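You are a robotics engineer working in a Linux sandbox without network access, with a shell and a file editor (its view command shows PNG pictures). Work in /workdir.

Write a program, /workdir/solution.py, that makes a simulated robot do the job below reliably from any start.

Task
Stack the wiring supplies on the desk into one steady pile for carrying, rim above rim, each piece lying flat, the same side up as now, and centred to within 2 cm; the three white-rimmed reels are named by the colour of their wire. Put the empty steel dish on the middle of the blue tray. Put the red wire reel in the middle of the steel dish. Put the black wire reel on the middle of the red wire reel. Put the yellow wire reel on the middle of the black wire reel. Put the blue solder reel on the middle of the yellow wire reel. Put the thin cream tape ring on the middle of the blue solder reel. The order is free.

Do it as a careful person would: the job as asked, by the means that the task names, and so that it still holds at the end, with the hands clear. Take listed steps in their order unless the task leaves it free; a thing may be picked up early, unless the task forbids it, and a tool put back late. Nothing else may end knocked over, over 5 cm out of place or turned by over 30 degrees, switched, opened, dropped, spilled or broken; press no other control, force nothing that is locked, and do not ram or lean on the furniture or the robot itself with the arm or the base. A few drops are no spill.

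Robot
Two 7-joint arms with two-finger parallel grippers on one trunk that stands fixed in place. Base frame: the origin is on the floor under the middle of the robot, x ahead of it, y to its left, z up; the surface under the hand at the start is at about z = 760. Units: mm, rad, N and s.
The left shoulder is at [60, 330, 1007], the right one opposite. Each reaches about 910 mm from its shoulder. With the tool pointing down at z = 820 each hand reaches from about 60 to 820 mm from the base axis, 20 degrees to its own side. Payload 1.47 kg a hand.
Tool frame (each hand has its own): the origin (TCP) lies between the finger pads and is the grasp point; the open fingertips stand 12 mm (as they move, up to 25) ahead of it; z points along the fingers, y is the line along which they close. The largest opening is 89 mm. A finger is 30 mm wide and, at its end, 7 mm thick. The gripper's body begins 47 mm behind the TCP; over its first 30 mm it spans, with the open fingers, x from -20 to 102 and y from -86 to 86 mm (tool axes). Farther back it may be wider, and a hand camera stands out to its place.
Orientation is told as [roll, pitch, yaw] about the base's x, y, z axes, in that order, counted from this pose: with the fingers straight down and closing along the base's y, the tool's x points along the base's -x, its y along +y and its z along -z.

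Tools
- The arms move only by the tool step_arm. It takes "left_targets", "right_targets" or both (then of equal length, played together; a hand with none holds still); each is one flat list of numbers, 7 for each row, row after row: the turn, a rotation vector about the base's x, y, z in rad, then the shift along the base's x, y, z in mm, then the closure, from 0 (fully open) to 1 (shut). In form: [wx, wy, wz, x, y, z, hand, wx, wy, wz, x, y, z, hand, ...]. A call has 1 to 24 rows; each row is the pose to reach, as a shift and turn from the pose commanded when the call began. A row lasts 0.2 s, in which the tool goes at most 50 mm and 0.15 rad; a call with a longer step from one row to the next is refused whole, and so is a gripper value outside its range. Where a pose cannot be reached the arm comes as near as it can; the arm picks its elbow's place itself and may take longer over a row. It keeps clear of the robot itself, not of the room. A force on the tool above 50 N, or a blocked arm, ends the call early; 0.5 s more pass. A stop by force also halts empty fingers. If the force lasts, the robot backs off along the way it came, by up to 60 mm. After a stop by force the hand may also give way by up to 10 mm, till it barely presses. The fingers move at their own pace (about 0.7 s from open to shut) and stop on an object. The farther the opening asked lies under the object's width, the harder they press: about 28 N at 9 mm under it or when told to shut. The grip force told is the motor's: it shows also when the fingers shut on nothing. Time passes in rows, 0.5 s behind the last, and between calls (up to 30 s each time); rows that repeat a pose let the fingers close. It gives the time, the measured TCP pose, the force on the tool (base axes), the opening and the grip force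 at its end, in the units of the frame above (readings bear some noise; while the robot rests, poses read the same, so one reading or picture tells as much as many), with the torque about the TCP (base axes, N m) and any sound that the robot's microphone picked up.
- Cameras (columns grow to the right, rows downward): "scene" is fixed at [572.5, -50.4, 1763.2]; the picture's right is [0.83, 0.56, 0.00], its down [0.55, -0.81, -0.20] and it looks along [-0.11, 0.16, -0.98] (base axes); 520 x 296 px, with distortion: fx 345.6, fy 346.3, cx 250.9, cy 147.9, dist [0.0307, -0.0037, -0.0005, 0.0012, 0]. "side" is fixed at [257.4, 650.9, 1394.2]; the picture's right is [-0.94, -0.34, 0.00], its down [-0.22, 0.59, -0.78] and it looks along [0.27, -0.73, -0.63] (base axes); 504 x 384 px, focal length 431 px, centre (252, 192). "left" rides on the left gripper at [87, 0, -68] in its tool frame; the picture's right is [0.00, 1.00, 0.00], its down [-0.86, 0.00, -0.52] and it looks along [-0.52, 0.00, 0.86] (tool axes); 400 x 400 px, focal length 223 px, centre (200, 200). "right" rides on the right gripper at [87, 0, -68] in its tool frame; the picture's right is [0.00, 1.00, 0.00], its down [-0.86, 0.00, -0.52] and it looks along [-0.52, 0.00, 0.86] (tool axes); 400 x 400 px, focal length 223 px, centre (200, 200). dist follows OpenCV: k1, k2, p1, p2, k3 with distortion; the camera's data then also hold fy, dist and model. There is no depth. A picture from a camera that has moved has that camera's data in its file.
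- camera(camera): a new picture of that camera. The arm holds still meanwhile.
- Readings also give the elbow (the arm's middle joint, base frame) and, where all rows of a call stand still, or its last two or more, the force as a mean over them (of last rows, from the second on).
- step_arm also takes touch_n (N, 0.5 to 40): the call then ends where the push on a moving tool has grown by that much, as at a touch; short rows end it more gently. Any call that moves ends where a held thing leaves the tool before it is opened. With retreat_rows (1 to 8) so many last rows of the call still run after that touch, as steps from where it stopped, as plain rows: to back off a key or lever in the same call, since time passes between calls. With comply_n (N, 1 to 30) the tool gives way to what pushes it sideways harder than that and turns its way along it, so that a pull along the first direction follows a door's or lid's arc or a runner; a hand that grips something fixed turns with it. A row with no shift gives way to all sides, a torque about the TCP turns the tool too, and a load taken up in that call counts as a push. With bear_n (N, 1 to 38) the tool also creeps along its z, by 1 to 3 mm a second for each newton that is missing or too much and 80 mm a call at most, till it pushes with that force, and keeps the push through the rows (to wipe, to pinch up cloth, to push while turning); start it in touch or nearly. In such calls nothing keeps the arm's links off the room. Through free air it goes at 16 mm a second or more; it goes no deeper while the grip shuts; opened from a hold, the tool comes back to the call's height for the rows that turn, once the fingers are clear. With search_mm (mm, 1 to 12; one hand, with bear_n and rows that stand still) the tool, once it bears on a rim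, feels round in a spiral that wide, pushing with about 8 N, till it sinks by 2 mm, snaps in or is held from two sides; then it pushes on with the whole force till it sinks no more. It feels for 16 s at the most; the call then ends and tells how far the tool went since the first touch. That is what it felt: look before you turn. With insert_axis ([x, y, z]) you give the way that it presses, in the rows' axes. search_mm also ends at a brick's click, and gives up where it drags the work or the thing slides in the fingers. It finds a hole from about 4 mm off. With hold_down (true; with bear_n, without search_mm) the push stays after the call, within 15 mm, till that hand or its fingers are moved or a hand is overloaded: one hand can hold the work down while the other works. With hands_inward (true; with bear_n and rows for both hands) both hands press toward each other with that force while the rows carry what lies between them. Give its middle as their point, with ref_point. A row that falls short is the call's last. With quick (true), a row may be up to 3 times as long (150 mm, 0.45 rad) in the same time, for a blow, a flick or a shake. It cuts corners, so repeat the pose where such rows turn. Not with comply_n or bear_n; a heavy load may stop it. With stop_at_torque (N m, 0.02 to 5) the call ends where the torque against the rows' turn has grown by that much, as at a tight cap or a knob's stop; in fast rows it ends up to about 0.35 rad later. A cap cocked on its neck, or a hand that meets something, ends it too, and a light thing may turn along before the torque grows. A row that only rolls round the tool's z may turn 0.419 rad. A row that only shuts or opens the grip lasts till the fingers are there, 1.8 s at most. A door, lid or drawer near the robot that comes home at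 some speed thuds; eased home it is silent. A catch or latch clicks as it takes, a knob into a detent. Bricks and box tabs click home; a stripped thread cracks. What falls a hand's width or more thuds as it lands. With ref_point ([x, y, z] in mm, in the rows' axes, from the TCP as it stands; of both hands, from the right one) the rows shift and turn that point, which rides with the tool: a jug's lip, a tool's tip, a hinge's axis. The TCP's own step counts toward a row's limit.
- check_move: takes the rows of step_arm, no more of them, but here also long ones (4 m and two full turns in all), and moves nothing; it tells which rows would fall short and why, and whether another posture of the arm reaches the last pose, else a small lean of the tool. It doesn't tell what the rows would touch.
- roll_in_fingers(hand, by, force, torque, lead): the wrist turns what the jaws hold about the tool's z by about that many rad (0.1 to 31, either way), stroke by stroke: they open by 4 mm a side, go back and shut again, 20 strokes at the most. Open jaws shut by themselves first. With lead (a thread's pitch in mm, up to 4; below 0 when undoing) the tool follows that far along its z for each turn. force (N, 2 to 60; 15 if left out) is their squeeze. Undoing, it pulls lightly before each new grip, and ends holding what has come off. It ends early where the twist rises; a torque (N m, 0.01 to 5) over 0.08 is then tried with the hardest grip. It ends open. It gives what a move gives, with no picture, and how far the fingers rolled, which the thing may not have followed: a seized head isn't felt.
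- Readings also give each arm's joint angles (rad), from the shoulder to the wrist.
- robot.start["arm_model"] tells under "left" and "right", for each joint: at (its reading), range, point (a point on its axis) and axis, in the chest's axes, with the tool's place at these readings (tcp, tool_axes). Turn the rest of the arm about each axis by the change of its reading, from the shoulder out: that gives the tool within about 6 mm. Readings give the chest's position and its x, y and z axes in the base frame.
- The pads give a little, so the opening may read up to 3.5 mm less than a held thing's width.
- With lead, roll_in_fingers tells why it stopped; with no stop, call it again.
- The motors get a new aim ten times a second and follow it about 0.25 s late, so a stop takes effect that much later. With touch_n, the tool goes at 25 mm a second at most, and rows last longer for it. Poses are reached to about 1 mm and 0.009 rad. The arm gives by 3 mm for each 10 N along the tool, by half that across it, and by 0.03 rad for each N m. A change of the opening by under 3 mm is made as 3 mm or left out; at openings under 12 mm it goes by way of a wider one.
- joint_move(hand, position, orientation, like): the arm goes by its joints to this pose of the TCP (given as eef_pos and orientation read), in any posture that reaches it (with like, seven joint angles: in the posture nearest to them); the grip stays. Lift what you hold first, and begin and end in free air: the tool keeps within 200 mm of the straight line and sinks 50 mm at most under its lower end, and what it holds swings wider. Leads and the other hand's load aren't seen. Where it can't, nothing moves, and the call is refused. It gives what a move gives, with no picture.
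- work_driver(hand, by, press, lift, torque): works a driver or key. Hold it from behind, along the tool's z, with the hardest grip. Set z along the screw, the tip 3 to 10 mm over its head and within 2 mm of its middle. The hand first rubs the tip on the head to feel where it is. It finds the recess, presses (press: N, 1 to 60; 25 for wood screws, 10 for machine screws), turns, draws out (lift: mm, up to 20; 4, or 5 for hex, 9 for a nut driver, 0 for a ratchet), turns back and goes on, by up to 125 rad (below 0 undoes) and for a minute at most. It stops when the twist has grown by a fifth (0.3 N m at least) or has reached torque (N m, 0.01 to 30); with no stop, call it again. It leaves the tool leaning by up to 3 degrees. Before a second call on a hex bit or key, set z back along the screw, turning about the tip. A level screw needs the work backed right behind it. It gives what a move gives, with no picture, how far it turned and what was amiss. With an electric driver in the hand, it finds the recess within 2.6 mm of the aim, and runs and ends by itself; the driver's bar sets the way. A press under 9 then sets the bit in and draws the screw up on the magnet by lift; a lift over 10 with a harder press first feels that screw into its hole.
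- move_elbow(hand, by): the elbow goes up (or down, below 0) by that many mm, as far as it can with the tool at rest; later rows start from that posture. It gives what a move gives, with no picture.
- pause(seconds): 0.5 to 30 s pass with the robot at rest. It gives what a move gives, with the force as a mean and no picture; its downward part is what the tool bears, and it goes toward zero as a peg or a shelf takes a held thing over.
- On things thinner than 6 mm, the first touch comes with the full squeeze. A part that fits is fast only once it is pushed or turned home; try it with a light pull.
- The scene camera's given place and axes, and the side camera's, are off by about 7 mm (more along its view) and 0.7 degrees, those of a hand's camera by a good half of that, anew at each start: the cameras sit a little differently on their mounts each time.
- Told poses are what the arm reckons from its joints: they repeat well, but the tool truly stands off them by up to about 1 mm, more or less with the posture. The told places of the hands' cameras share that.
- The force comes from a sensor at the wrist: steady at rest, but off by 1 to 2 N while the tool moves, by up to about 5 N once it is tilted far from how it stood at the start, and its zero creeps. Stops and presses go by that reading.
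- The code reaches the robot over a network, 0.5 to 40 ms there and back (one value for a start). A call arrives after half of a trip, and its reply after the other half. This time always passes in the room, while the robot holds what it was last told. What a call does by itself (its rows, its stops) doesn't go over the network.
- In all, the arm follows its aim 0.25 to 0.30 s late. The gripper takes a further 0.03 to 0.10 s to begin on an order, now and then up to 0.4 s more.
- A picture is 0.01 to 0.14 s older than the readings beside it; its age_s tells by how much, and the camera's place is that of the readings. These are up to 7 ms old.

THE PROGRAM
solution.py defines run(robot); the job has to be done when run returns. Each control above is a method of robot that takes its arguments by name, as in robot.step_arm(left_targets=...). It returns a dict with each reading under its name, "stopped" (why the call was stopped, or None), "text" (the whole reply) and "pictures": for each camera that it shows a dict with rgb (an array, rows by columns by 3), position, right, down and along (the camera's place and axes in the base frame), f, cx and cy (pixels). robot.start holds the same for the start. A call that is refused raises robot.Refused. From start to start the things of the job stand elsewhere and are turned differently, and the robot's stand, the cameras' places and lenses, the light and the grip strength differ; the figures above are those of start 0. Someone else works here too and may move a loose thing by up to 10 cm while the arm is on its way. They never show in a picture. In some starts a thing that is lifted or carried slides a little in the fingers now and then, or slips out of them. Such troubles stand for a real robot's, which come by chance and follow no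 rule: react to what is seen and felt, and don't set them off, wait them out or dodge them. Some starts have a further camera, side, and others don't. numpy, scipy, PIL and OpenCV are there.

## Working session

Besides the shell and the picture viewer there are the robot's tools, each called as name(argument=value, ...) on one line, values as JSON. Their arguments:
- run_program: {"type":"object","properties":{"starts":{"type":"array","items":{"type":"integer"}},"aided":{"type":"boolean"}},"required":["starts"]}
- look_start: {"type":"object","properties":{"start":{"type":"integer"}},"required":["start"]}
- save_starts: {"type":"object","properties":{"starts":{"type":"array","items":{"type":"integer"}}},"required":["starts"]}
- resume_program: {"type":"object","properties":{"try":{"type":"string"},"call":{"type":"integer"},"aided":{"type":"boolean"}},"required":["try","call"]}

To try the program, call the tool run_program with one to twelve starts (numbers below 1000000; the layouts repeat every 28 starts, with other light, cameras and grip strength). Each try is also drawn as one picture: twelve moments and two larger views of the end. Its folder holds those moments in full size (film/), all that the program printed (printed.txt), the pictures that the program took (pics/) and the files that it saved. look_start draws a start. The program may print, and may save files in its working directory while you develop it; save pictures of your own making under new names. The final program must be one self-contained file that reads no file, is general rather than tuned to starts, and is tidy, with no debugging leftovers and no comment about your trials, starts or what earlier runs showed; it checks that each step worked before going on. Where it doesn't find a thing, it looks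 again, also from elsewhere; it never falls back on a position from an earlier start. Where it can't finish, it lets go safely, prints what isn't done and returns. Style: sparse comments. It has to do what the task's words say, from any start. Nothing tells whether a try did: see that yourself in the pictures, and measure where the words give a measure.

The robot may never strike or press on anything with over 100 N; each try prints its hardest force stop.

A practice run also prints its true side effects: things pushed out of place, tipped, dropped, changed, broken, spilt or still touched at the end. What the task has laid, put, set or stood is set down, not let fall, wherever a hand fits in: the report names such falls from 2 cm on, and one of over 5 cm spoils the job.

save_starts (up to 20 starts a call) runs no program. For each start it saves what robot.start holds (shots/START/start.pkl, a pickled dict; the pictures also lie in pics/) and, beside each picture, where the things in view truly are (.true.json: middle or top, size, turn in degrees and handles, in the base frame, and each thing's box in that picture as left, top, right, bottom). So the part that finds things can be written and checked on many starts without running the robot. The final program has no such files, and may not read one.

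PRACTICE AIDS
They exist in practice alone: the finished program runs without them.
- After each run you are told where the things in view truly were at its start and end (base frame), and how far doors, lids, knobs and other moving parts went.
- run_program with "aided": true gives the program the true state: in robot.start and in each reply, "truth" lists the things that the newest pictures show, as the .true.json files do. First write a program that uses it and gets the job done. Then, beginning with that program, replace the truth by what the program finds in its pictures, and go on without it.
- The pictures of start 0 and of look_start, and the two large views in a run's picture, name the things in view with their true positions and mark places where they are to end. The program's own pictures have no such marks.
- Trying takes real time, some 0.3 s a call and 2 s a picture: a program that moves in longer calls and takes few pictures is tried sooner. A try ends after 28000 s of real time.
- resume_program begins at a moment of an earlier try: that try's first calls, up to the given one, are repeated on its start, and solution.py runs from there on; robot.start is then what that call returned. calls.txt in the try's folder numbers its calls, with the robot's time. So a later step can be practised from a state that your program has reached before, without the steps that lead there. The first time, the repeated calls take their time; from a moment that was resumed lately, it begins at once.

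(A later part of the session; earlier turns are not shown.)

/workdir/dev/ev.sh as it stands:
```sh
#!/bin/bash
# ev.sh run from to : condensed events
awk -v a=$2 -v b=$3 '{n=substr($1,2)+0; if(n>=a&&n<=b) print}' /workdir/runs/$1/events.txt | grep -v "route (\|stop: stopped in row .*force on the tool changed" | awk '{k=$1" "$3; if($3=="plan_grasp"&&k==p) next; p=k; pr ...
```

```bash
cd /workdir; cat dev/p5.py; cat dev/dbg.py
```

```text
# ---------------------------------------------------------------- the job

# Camera stations of the left hand, mirrored for the right; the sweep's views overlap for stereo.
STATIONS = [(330, 140, 1000, 10, 0, 0), (500, 130, 980, 10, 0, 0), (460, -40, 920, 10, 0, 0),
            (520, -100, 920, 90, 0, 0), (560, 0, 940, 180, 0, 0)]
SWEEP = [(635 + 55 * (i % 2), 48 * i - 10, 985, 12, 12, 0) for i in range(7)]
PARKS = [(280, 290, 1080, 20, 0, 0), (280, 400, 1080, 40, 0, 0), (280, 530, 1080, 60, 0, 0)]
OFF_CENTRE = 11.0
HOVER = 13.0
UNSURVEYED = np.array(list(product(range(200, 900, 10), (-430, 430), range(880, 960, 10))), float)


class Job:
    def __init__(self, robot):
        self.hands = [Hand(robot, "right"), Hand(robot, "left")]
        self.loose, self.pile, self.last_seen = {}, [], {}
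        self.standing, self.lying = UNSURVEYED, np.zeros((0, 3))
        self.pile_in_doubt, self.ring_tries = False, 3

    def run(self):
        """Build the pile, taking up again after each setback; tells whether it stands."""
        setbacks, poses = 0, None
        while setbacks < 25:
            try:
                if self.step():
                    return True
            except Setback as setback:
                print("Setback:", setback)
                before, poses = poses, np.array([hand.pose for hand in self.hands])
                setbacks += 4 if np.array_equal(before, poses) else setback.weight
                if isinstance(setback, Slip):
                    self.last_seen[setback.piece], self.pile_in_doubt = setback.place, True
        return False

    def step(self):
        carrier = next((hand for hand in self.hands if hand.load), None)
        if self.hands[0].mount is None:
            self.first_survey()
        elif not self.pile:
            self.pile, self.pile_in_doubt = [self.locate(TRAY)], True
            del self.loose[TRAY]
        elif self.pile_in_doubt:
            self.recount(carrier)
        elif len(self.pile) == len(ORDER):
            self.recount()
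            return len(self.pile) == len(ORDER)
        else:
            self.build(carrier)
        return False

    def build(self, carrier):
        piece, support = ORDER[len(self.pile)], self.pile[-1]
        # The fingers barely hold the thin ring, so it rides up on the solder reel where it can.
        if piece is SOLDER and self.ring_tries:
            solder = self.loose.get(SOLDER) if carrier else self.locate(SOLDER)
            if solder and not solder.tilt and solder.foot[2] < DESK + 3:
                piece, support = TAPE, solder
        if not carrier:
            self.pick(piece)
        elif carrier.load.piece is not piece:
            self.set_aside(carrier)
        elif support is self.pile[-1]:
            self.add_to_pile(carrier)
        else:
            self.put_ring_on_solder(carrier)

    def known(self, without):
        return [seen for seen in [*self.loose.values(), *self.pile] if seen.piece not in without]

    def obstacles(self, without=()):
        return Obstacles(self.standing, *[seen.surface() for seen in self.known(without)])

    def floor(self):
        return Floor(self.obstacles().tree.data, self.lying)

    def go(self, hand, goal, opening=None):
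        other = next(other for other in self.hands if other is not hand)
        parks = mirrored(PARKS, other)
        free = [park for park in parks if min(gap(park, goal), gap(park, wrist(goal))) > 270] or parks[-1:]
        if all(np.linalg.norm(other.pose - park) > 10 for park in free):
            self.travel(other, free[0])
        self.travel(hand, goal, opening)

    def travel(self, hand, goal, opening=None):
        opening = hand.asked if hand.load or opening is None else opening
        hand.set_opening(min(opening, hand.asked))
        obstacles, floor = self.obstacles(), self.floor()
        paces = (14.0, 25.0 if hand.load else 40.0, 14.0)
        waypoints = None if hand.cramped else hand.route(goal, obstacles, floor)
        if waypoints is None:
            open_air = np.r_[330, 270 * hand.side, 1050, 20 * hand.side, goal[4:]]
            waypoints = hand.route(open_air, obstacles, floor)
            if waypoints is not None:
                hand.move(*waypoints, open_air, paces=paces)
                hand.raise_elbow()
            waypoints = hand.route(goal, obstacles, floor)
        if waypoints is None:
            hand.failed_poses.append(goal)
            raise Setback(f"no clear way for the {hand.name} hand")
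        hand.move(*waypoints, goal, paces=paces)
        hand.set_opening(opening)

    # looking

    def tour(self, hand):
        views = []
        for pose in mirrored(STATIONS + SWEEP, hand):
            pose[2] = max([pose[2]] + [seen.top[2] + 70 for seen in self.pile])
            with suppress(Setback):
                self.go(hand, pose, WIDEST)
            views.append(hand.look())
        return views

    def first_survey(self):
        tours = [self.tour(hand) for hand in self.hands]
        for _ in range(2):
            for hand, views, mount in zip(self.hands, tours, solve_mounts(tours)):
                hand.mount = mount
                for view in views:
                    view.calibrate(mount)
        self.loose = identify(sum(tours, []), ORDER)
        sweeps = [views[len(STATIONS):] for views in tours]
        self.standing = np.vstack([UNSURVEYED, standing_things(sweeps, self.loose.values())])
        self.lying = lying_things(sum(tours, []), self.loose.values(), self.standing)

    def look_at(self, point, height, hand=None, unlike=()):
        """A view of a point from another side than the given views; None if there is no room for one."""
        options = []
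        for each, aside in product([hand] if hand else self.hands, (0, 0.45, -0.45) if unlike else (0,)):
            poses = look_poses(point, height, each.attitudes(each.pose[4:5] if each.load else (0, 15, 30)), aside)
            for view in unlike:
                poses = poses[gap(poses[:, :3] + attitude(poses) @ CAMERA, view.position) > 0.4 * height]
            options.append((each, poses))
        choice = choose(options, WIDEST, self.obstacles())
        if choice.room < TIGHT:
            return None
        self.go(choice.hand, choice.pose, WIDEST)
        return choice.hand.look()

    def hide_pile(self, view):
        for seen in self.pile[1:]:
            view.hide(seen.surface())
        return view

    def recognise(self, piece, views, sightings):
        """The first of these sightings that is the piece; other reels that turn up are noted."""
        for seen in sightings:
            if any(np.linalg.norm(seen.top - other.top) < 22 for other in self.pile if other.piece.kind == piece.kind):
                continue
            colour = wire_colour(views, seen) if piece in WIRE else None
            name = min(WIRE, key=lambda reel: colour_misfit(reel, colour))
            if colour_misfit(name, colour) > 0.14:
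                if all(gap(seen.top, other.top) > 25 for other in self.loose.values()):
                    return seen
            elif name is piece:
                return seen
            elif name not in ORDER[:len(self.pile)]:
                self.loose[name] = Sighting(name, seen.top, seen.axes)
        return None

    def locate(self, piece):
        """Where a piece is; a lost one is looked for round its last place, from several sides, then all over the desk."""
        if piece in self.loose:
            return self.loose[piece]
        place, views, seen = self.last_seen.pop(piece, None), [], None
        while place is not None and not seen and len(views) < 3:
            view = self.look_at(at(place, DESK), 260, unlike=views)
            if not view:
                break
            for other in views if piece is not TRAY else ():
                seen = seen or self.recognise(piece, [other, view], detect_anyhow([other, view], piece, place, 160))
            views.append(view)
        for view in map(self.hide_pile, views):
            seen = seen or self.recognise(piece, [view], detect(view, piece, DESK + piece.height, place, 250))
        if seen:
            self.loose[piece] = seen
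        else:
            views = [self.hide_pile(view) for hand in self.hands if not hand.load for view in self.tour(hand)]
            self.loose.update(identify(views, ORDER[len(self.pile):]))
        if piece not in self.loose:
            raise Setback(f"the {piece.name} is not to be seen", weight=7)
        return self.loose[piece]

    def recount(self, hand=None):
        """Look at the pile from above to see where it stands and how far it is built."""
        place = self.pile[0].top
        view = self.look_at(at(place, self.pile[-1].top[2]), 220, hand)
        if not view:
            raise Setback("there is no room to look at the pile")
        unmasked = view.open
        for count in range(min(len(self.pile) + 1, len(ORDER)), 0, -1):
            piece, view.open = ORDER[count - 1], unmasked
            for top in detect(view, piece, PILED_TOP[piece], place, 150, 0.4 if piece is TRAY else 0.55):
                view.open = unmasked.copy()
                for lower in ORDER[1:count]:
                    view.hide(Sighting(lower, at(top.top, PILED_TOP[lower])).surface())
                for tray in detect(view, TRAY, PILED_TOP[TRAY], top.top, 36, 0.3):
                    if gap(top.top, tray.top) > OFF_CENTRE:
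                        self.loose[piece], count = top, count - 1
                    self.last_seen.update({seen.piece: place for seen in self.pile[count:]})
                    self.pile = [tray] + [Sighting(p, at(tray.top, PILED_TOP[p])) for p in ORDER[1:count]]
                    self.loose = {p: seen for p, seen in self.loose.items() if p not in ORDER[:count]}
                    self.pile_in_doubt = False
                    return
        self.last_seen.update({seen.piece: place for seen in self.pile})
        self.pile = []
        raise Setback("the tray is not where it was")

    # picking up

    def plan_grasp(self, seen):
        piece = seen.piece
        under = [other for other in self.known([piece])
                 if gap(other.top, seen.top) < piece.radius + other.piece.radius and other.top[2] < seen.top[2] + 3]
        hard = self.obstacles([piece] + [other.piece for other in under])
        soft = Obstacles(self.lying, *[other.surface() for other in under])
        leans = (0, 2, 10, 15, 20, 25, 30, 35, 40, -2, -10, -20, -30)
        pile = at(self.pile[0].top, DESK + 150)
        hands = [hand for hand in self.hands if hand.stretch(np.r_[pile, 0, 0, 0]) < REACH]
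        options = [(hand, grasp_poses(seen, hand.attitudes(leans))) for hand in hands]
        way_in = np.outer([0, 0.5, 1], (piece.bite + 20) * seen.axes[:, 2])
        return choose(options, min(WIDEST, 2 * piece.radius + 16), hard, soft, way_in)

    def pick(self, piece):
        seen = self.locate(piece)
        hand, grasp, room = self.plan_grasp(seen)
        if room < TIGHT + 3 and piece is TAPE and self.draw_out(seen):
            return
        if room < TIGHT:
            self.last_seen[piece] = self.loose.pop(piece).top
            raise Setback(f"there is no room to take the {piece.name}")
        axis = seen.axes[:, 2]
        self.go(hand, shifted(grasp, (piece.bite + 20) * axis), 2 * piece.radius + 16)
        self.last_seen[piece] = self.loose.pop(piece).top
        view = hand.look()
        fresh = self.recognise(piece, [view], confirm(view, seen, 120))
        if not fresh or gap(fresh.top, seen.top) > 8:
            if fresh:
                self.loose[piece] = fresh
            else:
                hand.failed_poses.append(grasp)
            raise Setback(f"the {piece.name} is not where it was")
        grasp = shifted(grasp, fresh.top - seen.top)
        hand.move(shifted(grasp, (piece.bite + 8) * axis))
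        if piece is TAPE:
            reached = self.skim(hand, grasp, tip_reach(2 * piece.radius) - tip_reach(hand.opening))
        else:
            reached = not hand.feel(grasp, force=4.0, pace=4.0) or (hand.pose - grasp)[:3] @ axis < piece.bite - 3.5
        if reached:
            hand.set_opening(2 * piece.radius - 10)
            if hand.holds(piece):
                hand.load = fresh.in_hand(hand.pose)
                hand.load.top[1] = 0.0
                hand.rise(8)
                return
        else:
            self.lying = np.vstack([self.lying, fingertips(hand.pose, hand.opening)])
        hand.set_opening(2 * piece.radius + 16)
        hand.move(shifted(grasp, (piece.bite + 20) * axis))
        hand.failed_poses.append(grasp)
        raise Setback(f"the fingers missed the {piece.name}")

    @staticmethod
    def skim(hand, pose, allowance=0.0):
        """Feel for the surface under a pose that is just above it, and back off; tells whether it was there."""
        hand.feel(shifted(pose, -(5.5 + allowance) * UP), pace=1.5)
        if hand.pose[2] > pose[2] + 1.5 - allowance:
            return False
        hand.move(np.r_[pose[:2], hand.pose[2] + allowance + 0.5, pose[3:]])
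        return True

    def plan_pull(self, ring):
        """The hand and its poses for the widest way along which a fingertip can slide a ring into the open."""
        hard, shape = self.obstacles([TAPE]), hand_points(0, 11)
        floor = Obstacles(hard.tree.data, self.lying)
        tilts = [sign * tilt for sign in (1, -1) for tilt in range(15, 41, 5)]
        tweaks = np.array([(0, 0, 0) + angles for angles in product((0, -2.5, 2.5), repeat=3)])

        def ranked(hand, place, attitudes):
            hooks = hook_poses(place, attitudes[np.abs(attitudes[:, 4:]).min(1) > 12])
            hooks = hooks[np.isfinite(hand.awkwardness(hooks))]
            room = np.minimum(hard.clearance(shape, hooks), hard.clearance(shape, withdrawn(hooks, 8)))
            return [(room[i], hooks[i]) for i in np.argsort(0.2 * hand.awkwardness(hooks) - room)]

        @lru_cache(None)
        def in_the_open(pull):
            grasp = self.plan_grasp(Sighting(TAPE, ring.top + pull))
            return grasp.room > AMPLE - 5 and grasp.pose[4] < 28

        starts = []
        for hand, heading in product(self.hands, circle(1.0, 12)):
            attitudes = hand.attitudes(tilts, tilts)
            attitudes = attitudes[corner_heading(attitudes) @ heading[:2] > np.cos(np.pi / 12)]
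            for room, hook in ranked(hand, ring.top, attitudes)[:2]:
                for _ in range(4):
                    room, hook = ranked(hand, ring.top, hook + tweaks)[0]
                starts.append((hand, room, hook))
        queue = sorted((-min(room, 12), 0, i, (0, 0, 0), room, [hook]) for i, (_, room, hook) in enumerate(starts))
        tried = {(i, (0, 0, 0)) for i in range(len(starts))}
        while queue and -queue[0][0] > 2 and len(tried) < 1500:
            narrowest, cost, i, pull, room, way = heappop(queue)
            hand = starts[i][0]
            if room > AMPLE - 5 and in_the_open(pull):
                return hand, np.array(way)
            for x, y in product((0, -15, 15), repeat=2):
                further = (pull[0] + x, pull[1] + y, 0)
                # The low corner has to lead, or the fingertip would ride up on the ring.
                if corner_heading(way[-1]) @ [x, y] <= 0.5 * np.hypot(x, y):
                    continue
                if (i, further) in tried or len(way) > 1 and floor.distance(ring.top + further) < TAPE.radius + 4:
                    continue
                tried.add((i, further))
                for room, hook in ranked(hand, ring.top + further, way[-1] + tweaks)[:1]:
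                    heappush(queue, (max(narrowest, -room), cost + np.hypot(x, y) / room, i, further, room, way + [hook]))
        return None, None

    def draw_out(self, ring):
        """Slide a hemmed-in ring along the desk, with a fingertip in its hole; tells whether there was a way."""
        hand, way = self.plan_pull(ring)
        if not hand:
            return False
        way_in = withdrawn(way[::-1], 8)
        self.go(hand, way_in[0], 0)
        self.last_seen[TAPE] = self.loose.pop(TAPE).top
        if not hand.feel(*way_in[1:], withdrawn(way[0], 2), force=4.0, pace=5.0) and self.skim(hand, way[0]):
            hand.feel(*shifted(way[1:], (hand.pose[2] - way[0, 2]) * UP), force=6.0, pace=5.0)
            self.last_seen[TAPE] = at(ring.top + hand.pose[:3] - way[0, :3], ring.top[2])
        hand.move(*way_in[np.argmin(gap(way_in, withdrawn(hand.pose, 8)))::-1], paces=(8.0,))
        return True

    # setting down

    def plan_setting(self, hand, spot, under=()):
        poses = np.array([setting_pose(hand.load, spot, pose) for pose in hand.attitudes(hand.pose[4:5])])
        hard, soft = self.obstacles([seen.piece for seen in under]), Obstacles(*[seen.surface() for seen in under])
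        choice = choose([(hand, poses)], min(WIDEST, hand.opening + 16), hard, soft, np.outer([0, 25, 50], UP))
        if choice.room < TIGHT:
            raise Setback(f"there is no room to set down the {hand.load.piece.name}")
        return choice.pose

    @staticmethod
    def lower(hand, spot, rim):
        """From above, set the load on the spot, which may lie sunk under a rim at that height, and let go."""
        def perched():
            # Fingers round a reel in the dish meet the dish's rim just before the reel meets its floor.
            return rim > spot[2] + 1 and hand.load.in_room(hand.pose).foot[2] > spot[2] + (12 if piece is RED else 6)

        piece, above = hand.load.piece, at(spot, rim + HOVER)
        over = setting_pose(hand.load, above, hand.pose)
        if over[2] > hand.pose[2] + 3:
            hand.rise(over[2] - hand.pose[2])
        hand.move(np.r_[over[:2], max(over[2], hand.pose[2]), over[3:]], over, paces=(28.0, 12.0))
        hand.look()
        over = setting_pose(hand.load, at(spot, hand.load.in_room(hand.pose).foot[2]), hand.pose)
        if np.linalg.norm(over - hand.pose) > 1.5:
            hand.move(over)
        touched = hand.feel(setting_pose(hand.load, spot - (7 + piece.bite) * UP, hand.pose))
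        if touched and perched():
            hand.look()
        if not touched or perched():
            hand.move(setting_pose(hand.load, above + 8 * UP, hand.pose))
            raise Setback(f"the {piece.name} didn't come to rest where it should")
        hand.let_go()

    def plan_lookout(self, hand, over, support, under):
        """A pose beside the support, with bare desk under the load if possible, from which the camera sees it."""
        view, rim = hand.look(), outline(support.piece)[0]
        shifts = np.vstack([circle(radius, 24) + rise * UP for radius in range(50, 131, 10) for rise in (0, 20, 45, 80)])
        poses = shifted([over] * len(shifts), shifts)
        shown = np.array([view.visible(support.in_hand(pose).in_room(view.pose).world(rim)).mean() for pose in poses])
        cost = 0.4 * np.linalg.norm(shifts, axis=1) + 0.3 * shifts[:, 2] + 0.03 * gap(poses, hand.pose)
        cost += 50 * self.floor().hazard(hand.load.piece, hand.load.in_room(over).top + shifts)
        cost += 500 * np.maximum(0, (0.55 if support.piece is TRAY else 0.7) - shown) + hand.awkwardness(poses)
        hard, shape = self.obstacles([seen.piece for seen in under]), hand.shape()
        for i in np.argsort(cost)[:200]:
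            if cost[i] < np.inf and hard.clearance(shape, between(poses[i], over, 20)).min() > TIGHT + 5:
                return poses[i]
        raise Setback(f"there is no way to the {support.piece.name}")

    def approach(self, hand, support, under):
        """Bring the load up beside its support; returns the support as it is seen from there, or None."""
        pose = self.plan_setting(hand, support.seat, under)
        over = shifted(pose, support.top - support.seat + HOVER * UP)
        self.go(hand, self.plan_lookout(hand, over, support, under))
        for seen in confirm(hand.look(), support, 12):
            return seen
        hand.failed_poses.append(hand.pose)
        return None

    def stack(self, hand, support):
        """Set the load on the middle of its support; returns it as it lies there, or None if it doesn't."""
        piece = hand.load.piece
        self.last_seen[piece] = support.top
        self.lower(hand, support.seat, support.top[2])
        view = hand.look()
        for level in confirm(view, Sighting(piece, support.seat + piece.height * UP), 45)[:1]:
            seen = level if piece is TAPE else refine([view], level, free=True)
            if gap(level.top, support.top) < OFF_CENTRE and seen.tilt < 7 and abs(seen.top[2] - level.top[2]) < 7:
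                return level
            self.loose[piece] = seen
        return None

    def add_to_pile(self, hand):
        piece, support = hand.load.piece, self.approach(hand, self.pile[-1], self.pile)
        self.pile_in_doubt = True
        if not support:
            raise Setback(f"the {self.pile[-1].piece.name} is not where it was")
        self.pile[-1] = support
        seen = self.stack(hand, support)
        if not seen:
            raise Setback(f"the {piece.name} doesn't lie flat on the middle of the {support.piece.name}")
        self.pile.append(seen)
        self.pile_in_doubt = piece is SOLDER

    def put_ring_on_solder(self, hand):
        self.ring_tries -= 1
        solder = self.approach(hand, self.loose[SOLDER], [self.loose[SOLDER]])
        if not solder:
            self.last_seen[SOLDER] = self.loose.pop(SOLDER).top
            raise Setback(f"the {SOLDER.name} is not where it was")
        self.loose[SOLDER] = solder
        if self.stack(hand, solder) or TAPE not in self.loose:
            self.ring_tries = 0

    def set_aside(self, hand):
        piece = hand.load.piece
        spots = level_grid([480, 0], DESK, 200, 25).reshape(-1, 3)
        room = Obstacles(self.obstacles().tree.data, self.lying).distance(spots + 10 * UP, 90)
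        spot = spots[np.argmax(room - 0.05 * gap(spots, hand.pose))]
        self.go(hand, shifted(self.plan_setting(hand, spot), 45 * UP))
        self.last_seen[piece] = spot
        self.lower(hand, spot, DESK + 25)
        self.loose[piece] = Sighting(piece, spot + piece.height * UP)

    def finish(self):
        """Put down whatever is still held, and take the hands out of the way."""
        for hand, put_down in product(self.hands, (self.set_aside, self.set_aside, Hand.put_straight_down)):
            with suppress(Setback):
                if hand.load:
                    put_down(hand)
                if hand.pose[2] < PARKS[0][2] - 10:
                    self.travel(hand, mirrored(PARKS, hand)[0])


def mirrored(poses, hand):
    return np.array(poses, float) * [1, hand.side, 1, hand.side, 1, 1]


def run(robot):
    job = Job(robot)
    done = job.run()
    job.finish()
    if done:
        print("The pile is complete.")
    else:
        print("Not done: not on the pile are the", ", ".join(piece.name for piece in ORDER[max(1, len(job.pile)):]))


# ---- debug harness
import pickle as _pk, time as _tm, traceback as _tb, builtins as _bi
_LOG=[]; _EV=[]
def print(*a):
    _EV.append('[%d t%.0f] '%(len(_LOG),_Rec.clock)+' '.join(map(str,a))); len(_EV)>1 and _EV[-1]==_EV[-2] or _bi.print(_EV[-1][:170])
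def _note(*a): _EV.append('[%d t%.0f] '%(len(_LOG),_Rec.clock)+' '.join(map(str,a)))
class _Rec:
    clock=0
    def __init__(s,r): s.r=r; s.start=r.start; s.Refused=r.Refused
    def __getattr__(s,n):
        def f(**k):
            x=getattr(s.r,n)(**k); _LOG.append((n,k,x)); _Rec.clock=x.get('clock',_Rec.clock)
            if x.get('stopped'): _note('   stop:',x['stopped'][:150])
            return x
        return f
def _wrap(cls,name,show=None):
    f=getattr(cls,name)
    def g(s,*a,**k):
        t=_tm.process_time(); r=f(s,*a,**k)
        _note(name,show(s,a,r) if show else '','cpu%.1f'%(_tm.process_time()-t)); return r
    setattr(cls,name,g)
_r=lambda v:np.round(v,1).tolist()
_VIEWS=[]
_wrap(Job,'first_survey',lambda s,a,r:([_r(np.r_[h.mount[:3],h.mount[3:]*1e3]) for h in s.hands],{p.name:_r(v.top[:2]) for p,v in s.loose.items()}))
_wrap(Job,'plan_grasp',lambda s,a,r:(a[0].piece.name,r.hand and r.hand.name,r.hand and _r(r.pose),_r(r.room)))
_wrap(Job,'plan_setting',lambda s,a,r:_r(r))
_wrap(Job,'recount',lambda s,a,r:(len(s.pile),_r(s.pile[0].top),_r(s.pile[-1].top)))
_wrap(Job,'recognise',lambda s,a,r:(a[0].name,len(a[1]),r and (_r(r.top),_r(r.tilt),_r(r.quality*100),_r(r.shown*100))))
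_wrap(Job,'pick',lambda s,a,r:(a[0].name,[(h.opening,_r(h.pose)) for h in s.hands if h.load]))
_wrap(Job,'stack',lambda s,a,r:(_r(a[1].top),r and (r.piece.name,_r(r.top))))
_wrap(Job,'plan_lookout',lambda s,a,r:(_r(r[:3]-a[1][:3]),'hazard',_r(s.floor().hazard(a[0].load.piece,a[0].load.in_room(r).top))))
_wrap(Job,'draw_out',lambda s,a,r:r)
_wrap(Hand,'measure_load',lambda s,a,r:(_r(s.load.top),'tilt',_r(s.load.in_room(s.pose).tilt)))
_wrap(Hand,'feel',lambda s,a,r:(r,'goal',_r(a[-1]),'short',_r(s.pose[:3]-a[-1][:3])))
_wrap(Hand,'route',lambda s,a,r:'NONE' if r is None else (s.name,[np.round(p).astype(int).tolist() for p in (r[0][:3],r[1][:3],a[0])]) if s.mount is not None else '')
_look=Hand.look
def _lk(s):
    import sys
    v=_look(s); _VIEWS.append((len(_LOG)-1,sys._getframe(1).f_code.co_name,s.name,s.pose,s.opening)); return v
Hand.look=_lk
_run=run
def run(robot):
    t=_tm.time()
    try: _run(_Rec(robot))
    except Exception: _bi.print(_tb.format_exc()[-900:])
    finally:
        _bi.print('calls',len(_LOG),'pics',len(_VIEWS),'cpu %.0f wall %.0f'%(_tm.process_time(),_tm.time()-t))
        open('events.txt','w').write('\n'.join(e for e in _EV if 'route  ' not in e)+'\n'); _pk.dump((robot.start,_LOG,_VIEWS),open('log.pkl','wb'))
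```

run_program(starts=[72,81,69])

```text
start 72: the program ran to its end; ended at 367 s after 190 calls; force stops 0; side effects: none; picture: runs/014_start72/film.png
truly, at the start (base frame, mm): steel dish middle [308.0, 209.0, 776.0], turned -166.0 degrees; parts tray middle [490.0, -70.0, 770.0], turned 90.0 degrees; wire reel middle [607.0, -77.0, 776.0], turned 61.0 degrees; wire reel middle [451.0, -245.0, 776.0], turned -116.0 degrees; wire reel middle [658.0, -228.0, 776.0], turned -106.0 degrees; solder reel middle [344.0, -179.0, 773.0], turned 152.0 degrees; tape roll middle [632.0, 143.0, 762.0], turned 84.0 degrees; charging lead middle [517.0, 231.0, 762.0]; screen wipe middle [649.0, -466.0, 761.0], its own corners [[675.0, -467.0, 763.0], [666.0, -447.0, 763.0], [624.0, -466.0, 761.0], [633.0, -486.0, 761.0]], 100% lying open; screen wipe middle [625.0, 100.0, 764.0], its own corners [[649.0, 84.0, 764.0], [646.0, 119.0, 762.0], [601.0, 116.0, 766.0], [605.0, 81.0, 772.0]], 100% lying open; charging lead plug middle [598.0, 186.0, 763.0], turned -82.0 degrees; screen wipe middle [628.0, 79.0, 762.0], its own corners [[668.0, 73.0, 760.0], [620.0, 118.0, 761.0], [590.0, 84.0, 771.0], [636.0, 39.0, 762.0]], 100% lying open; microfibre cloth middle [447.0, -468.0, 761.0], its own corners [[548.0, -548.0, 761.0], [529.0, -372.0, 761.0], [352.0, -390.0, 761.0], [371.0, -566.0, 761.0]], 100% lying open; screen wipe middle [651.0, 71.0, 761.0], its own corners [[689.0, 58.0, 761.0], [677.0, 101.0, 762.0], [614.0, 84.0, 765.0], [625.0, 41.0, 763.0]], 100% lying open; lens protector pack middle [718.0, 204.0, 807.0], turned 105.0 degrees; lens film card middle [621.0, 280.0, 761.0], turned 75.0 degrees
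truly, at the end (base frame, mm): steel dish middle [492.0, -70.0, 780.0], turned -178.0 degrees; parts tray middle [490.0, -70.0, 770.0], turned 90.0 degrees; wire reel middle [492.0, -69.0, 784.0], turned 90.0 degrees; wire reel middle [492.0, -69.0, 816.0], turned -95.0 degrees; wire reel middle [492.0, -69.0, 848.0], turned -86.0 degrees; solder reel middle [493.0, -69.0, 877.0], turned 151.0 degrees; tape roll middle [490.0, -70.0, 892.0], turned 13.0 degrees; video signal meter middle [540.0, 520.0, 992.0], turned 85.0 degrees; charging lead middle [517.0, 231.0, 762.0]; microfibre cloth middle [447.0, -468.0, 761.0], its own corners [[548.0, -548.0, 761.0], [529.0, -372.0, 761.0], [352.0, -390.0, 761.0], [371.0, -566.0, 761.0]], 100% lying open
truly, parts that move: flight stack case lid turns from 0 (shut) to 170 (open) degrees: -0 at the start, -0 to -0 on the way, -0 at the end; first drone motor bell turns from 0 (shut) to 360 (open) degrees: -0 at the start, -0 to -0 on the way, -0 at the end; second drone motor bell turns from 0 (shut) to 360 (open) degrees: 0 at the start, 0 to 0 on the way, 0 at the end
[63 t150] Setback: the steel dish is not where it was
[190 t367] The pile is complete.
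calls 190 pics 58 cpu 39 wall 272

start 81: the program ran to its end; ended at 459 s after 219 calls; force stops 0; side effects: none; picture: runs/014_start81/film.png
truly, at the start (base frame, mm): steel dish middle [534.0, 134.0, 776.0], turned 95.0 degrees; parts tray middle [490.0, -70.0, 770.0], turned 90.0 degrees; wire reel middle [614.0, -15.0, 776.0], turned -51.0 degrees; wire reel middle [424.0, -220.0, 776.0], turned -162.0 degrees; wire reel middle [647.0, -154.0, 776.0], turned -20.0 degrees; solder reel middle [392.0, -111.0, 773.0], turned 167.0 degrees; tape roll middle [844.0, 192.0, 762.0], turned -158.0 degrees; charging lead plug middle [598.0, 186.0, 763.0], turned -82.0 degrees; lens protector pack middle [718.0, 204.0, 807.0], turned 105.0 degrees; charging lead middle [517.0, 231.0, 762.0]; lens film card middle [621.0, 280.0, 761.0], turned 75.0 degrees; camera glass sleeve middle [733.0, 233.0, 804.0], turned 94.0 degrees; screen protector sleeve middle [606.0, 325.0, 763.0], turned 85.0 degrees; screen protector sleeve middle [627.0, 328.0, 765.0], turned 84.0 degrees; flip phone glass sleeve middle [658.0, 321.0, 767.0], turned 86.0 degrees; watch glass sleeve middle [750.0, 220.0, 796.0], turned 94.0 degrees
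truly, at the end (base frame, mm): steel dish middle [486.0, -68.0, 780.0], turned 74.0 degrees; parts tray middle [489.0, -70.0, 770.0], turned 90.0 degrees; wire reel middle [487.0, -67.0, 784.0], turned -31.0 degrees; wire reel middle [487.0, -67.0, 816.0], turned -148.0 degrees; wire reel middle [487.0, -67.0, 848.0], turned -9.0 degrees; solder reel middle [488.0, -67.0, 877.0], turned 146.0 degrees; tape roll middle [487.0, -67.0, 892.0], turned 167.0 degrees; meter power switch middle [564.0, 490.0, 987.0], turned to -18.0 degrees (shut -18.0, open 18.0); video signal meter middle [540.0, 520.0, 992.0], turned 85.0 degrees; charging lead middle [517.0, 231.0, 762.0]; microfibre cloth middle [447.0, -468.0, 761.0], its own corners [[548.0, -548.0, 761.0], [529.0, -372.0, 761.0], [352.0, -390.0, 761.0], [371.0, -566.0, 761.0]], 100% lying open
truly, parts that move: meter power switch turns from -18 (shut) to 18 (open) degrees: -18 at the start, -18 to -18 on the way, -18 at the end; flight stack case lid turns from 0 (shut) to 170 (open) degrees: -0 at the start, -0 to -0 on the way, -0 at the end; first drone motor bell turns from 0 (shut) to 360 (open) degrees: -0 at the start, -0 to -0 on the way, -0 at the end; second drone motor bell turns from 0 (shut) to 360 (open) degrees: 0 at the start, 0 to 0 on the way, 0 at the end
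[110 t226] Setback: the black wire reel slipped out of the fingers
[219 t459] The pile is complete.
calls 219 pics 64 cpu 72 wall 343

start 69: the program ran to its end; ended at 353 s after 184 calls; force stops 0; side effects: none; picture: runs/014_start69/film.png
truly, at the start (base frame, mm): steel dish middle [321.0, 32.0, 776.0], turned 6.0 degrees; parts tray middle [440.0, -70.0, 770.0], turned 90.0 degrees; wire reel middle [538.0, -61.0, 776.0], turned -6.0 degrees; wire reel middle [463.0, -196.0, 776.0], turned 149.0 degrees; wire reel middle [637.0, -173.0, 776.0], turned 77.0 degrees; solder reel middle [341.0, -61.0, 773.0], turned 80.0 degrees; tape roll middle [498.0, 67.0, 762.0], turned 72.0 degrees; charging lead middle [467.0, 231.0, 762.0]; charging lead plug middle [548.0, 186.0, 763.0], turned -82.0 degrees; screen wipe middle [575.0, 100.0, 763.0], its own corners [[599.0, 84.0, 762.0], [596.0, 119.0, 762.0], [551.0, 116.0, 767.0], [555.0, 81.0, 771.0]], 100% lying open; screen wipe middle [578.0, 79.0, 762.0], its own corners [[618.0, 73.0, 760.0], [570.0, 118.0, 761.0], [540.0, 84.0, 771.0], [586.0, 39.0, 762.0]], 100% lying open; screen wipe middle [601.0, 71.0, 761.0], its own corners [[639.0, 58.0, 761.0], [628.0, 101.0, 760.0], [564.0, 84.0, 765.0], [575.0, 41.0, 763.0]], 100% lying open; lens protector pack middle [668.0, 204.0, 807.0], turned 105.0 degrees; lens film card middle [571.0, 280.0, 761.0], turned 75.0 degrees; microfibre cloth middle [397.0, -468.0, 761.0], its own corners [[498.0, -548.0, 761.0], [479.0, -372.0, 761.0], [302.0, -390.0, 761.0], [321.0, -566.0, 761.0]], 100% lying open; phone charger middle [684.0, 142.0, 770.0], turned 88.0 degrees
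truly, at the end (base frame, mm): steel dish middle [440.0, -70.0, 780.0], turned -54.0 degrees; parts tray middle [440.0, -70.0, 770.0], turned 90.0 degrees; wire reel middle [440.0, -70.0, 784.0], turned 15.0 degrees; wire reel middle [440.0, -70.0, 816.0], turned -172.0 degrees; wire reel middle [440.0, -69.0, 848.0], turned 87.0 degrees; solder reel middle [441.0, -68.0, 877.0], turned 70.0 degrees; tape roll middle [440.0, -67.0, 892.0], turned 42.0 degrees; charging lead middle [467.0, 231.0, 762.0]; microfibre cloth middle [397.0, -468.0, 761.0], its own corners [[498.0, -548.0, 761.0], [479.0, -372.0, 761.0], [302.0, -390.0, 761.0], [321.0, -566.0, 761.0]], 100% lying open; screen protector sleeve middle [556.0, 325.0, 763.0], turned 85.0 degrees; charging lead plug middle [548.0, 186.0, 763.0], turned -82.0 degrees; lens film card middle [571.0, 280.0, 761.0], turned 75.0 degrees; screen protector sleeve middle [577.0, 328.0, 765.0], turned 84.0 degrees
truly, parts that move: flight stack case lid turns from 0 (shut) to 170 (open) degrees: -0 at the start, -0 to -0 on the way, -0 at the end; second drone motor bell turns from 0 (shut) to 360 (open) degrees: 0 at the start, 0 to 0 on the way, 0 at the end; first drone motor bell turns from 0 (shut) to 360 (open) degrees: -0 at the start, -0 to -0 on the way, -0 at the end
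[184 t353] The pile is complete.
calls 184 pics 57 cpu 39 wall 264
```

View /workdir/runs/014_start81/film.png

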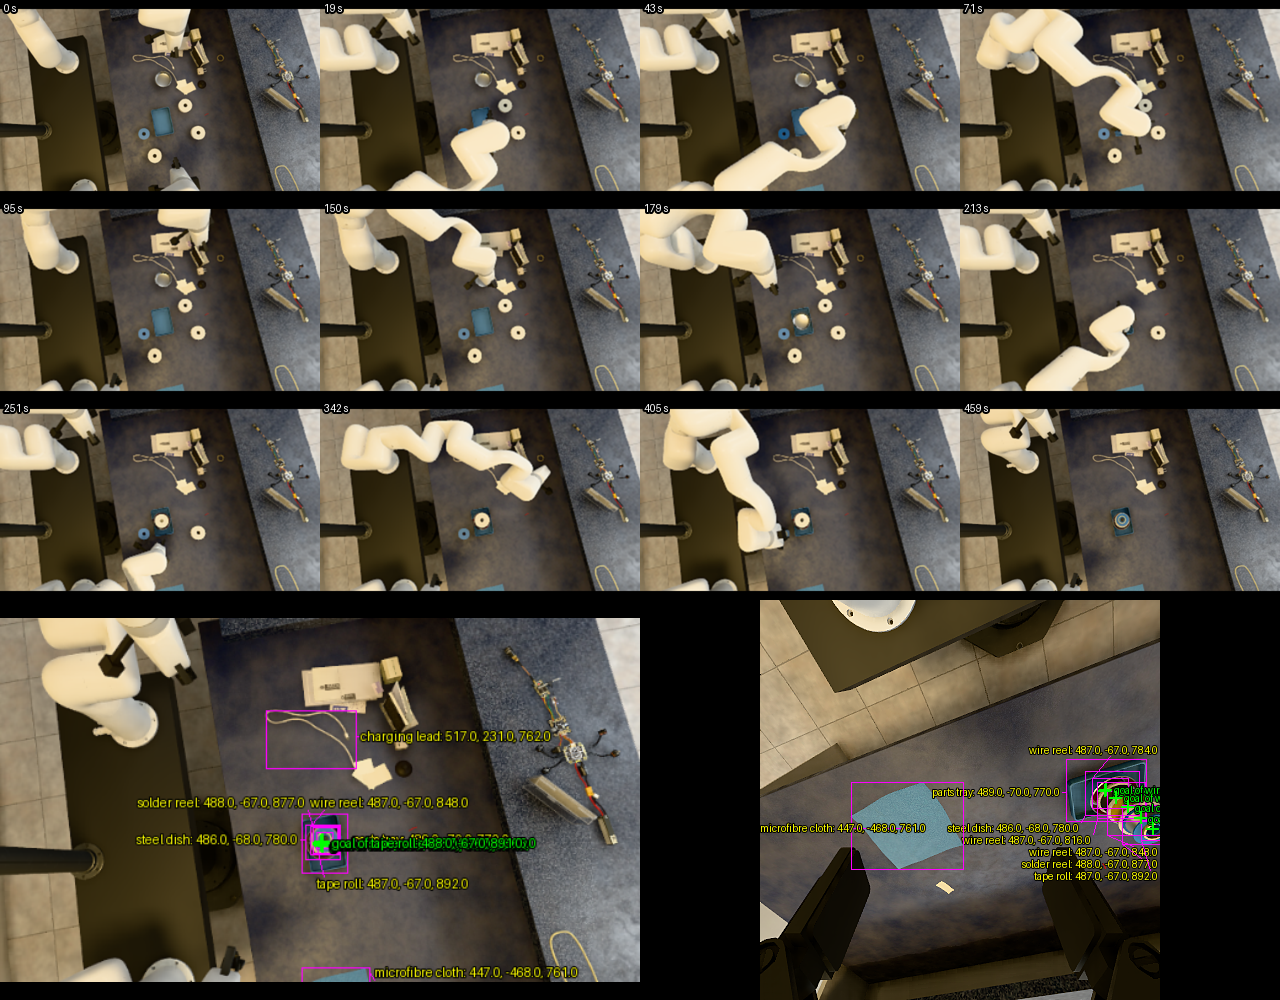

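```bash
cd /workdir; dev/ev.sh 014_start72 0 80 200 | tail -25
```

```text
[56 t98] first_survey ([[-2.6, 1, -2.9, 1, 1.7, 1.4], [-2, 3.3, -10.2, 3.6, -5.4, 9]], {'red wire reel': [606.5, -76], 'yellow wire reel': [657.7, -227.2], 'black wire reel': [450.5, -244], 'blue sold
[59 t138] recount (1, [488.9, -68.8, 780], [488.9, -68.8, 780])
[59 t138] plan_grasp ('steel dish', 'left', [306.1, 209.1, 793, 20, -0, 0], 25)
[63 t150] recognise ('steel dish', 1, ([328.4, 150.9, 792], 0, 95, 83.3))
[63 t150] Setback: the steel dish is not where it was
[63 t150] plan_grasp ('steel dish', 'left', [328.4, 150.9, 793, 20, -0, 0], 25)
[65 t152] recognise ('steel dish', 1, ([328.4, 150.7, 792], 0, 94.4, 100))
[67 t155] feel (False, 'goal', [328.4, 150.7, 793, 20, -0, 0], 'short', [-0.3, 0.4, -0.7])
[69 t158] pick ('steel dish', [(81.1, [328, 151, 800.6, 20.2, 0.1, 0])])
[69 t158] plan_setting [488.9, -68.7, 796.8, 10, 0.1, 0]
[70 t158] measure_load ([-0.1, 0.7, 0.8], 'tilt', 0.1)
[70 t158] plan_lookout ([-106.3, -28.5, 0], 'hazard', 0)
[73 t165] measure_load ([-0.1, 0.8, 0.8], 'tilt', 0.2)
[75 t167] measure_load ([-0.1, 0.6, 0.8], 'tilt', 0)
[77 t172] feel (True, 'goal', [489.5, -69.5, 775.8, 10.2, 0.1, 0.1], 'short', [0.2, 0.1, 20.8])
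```

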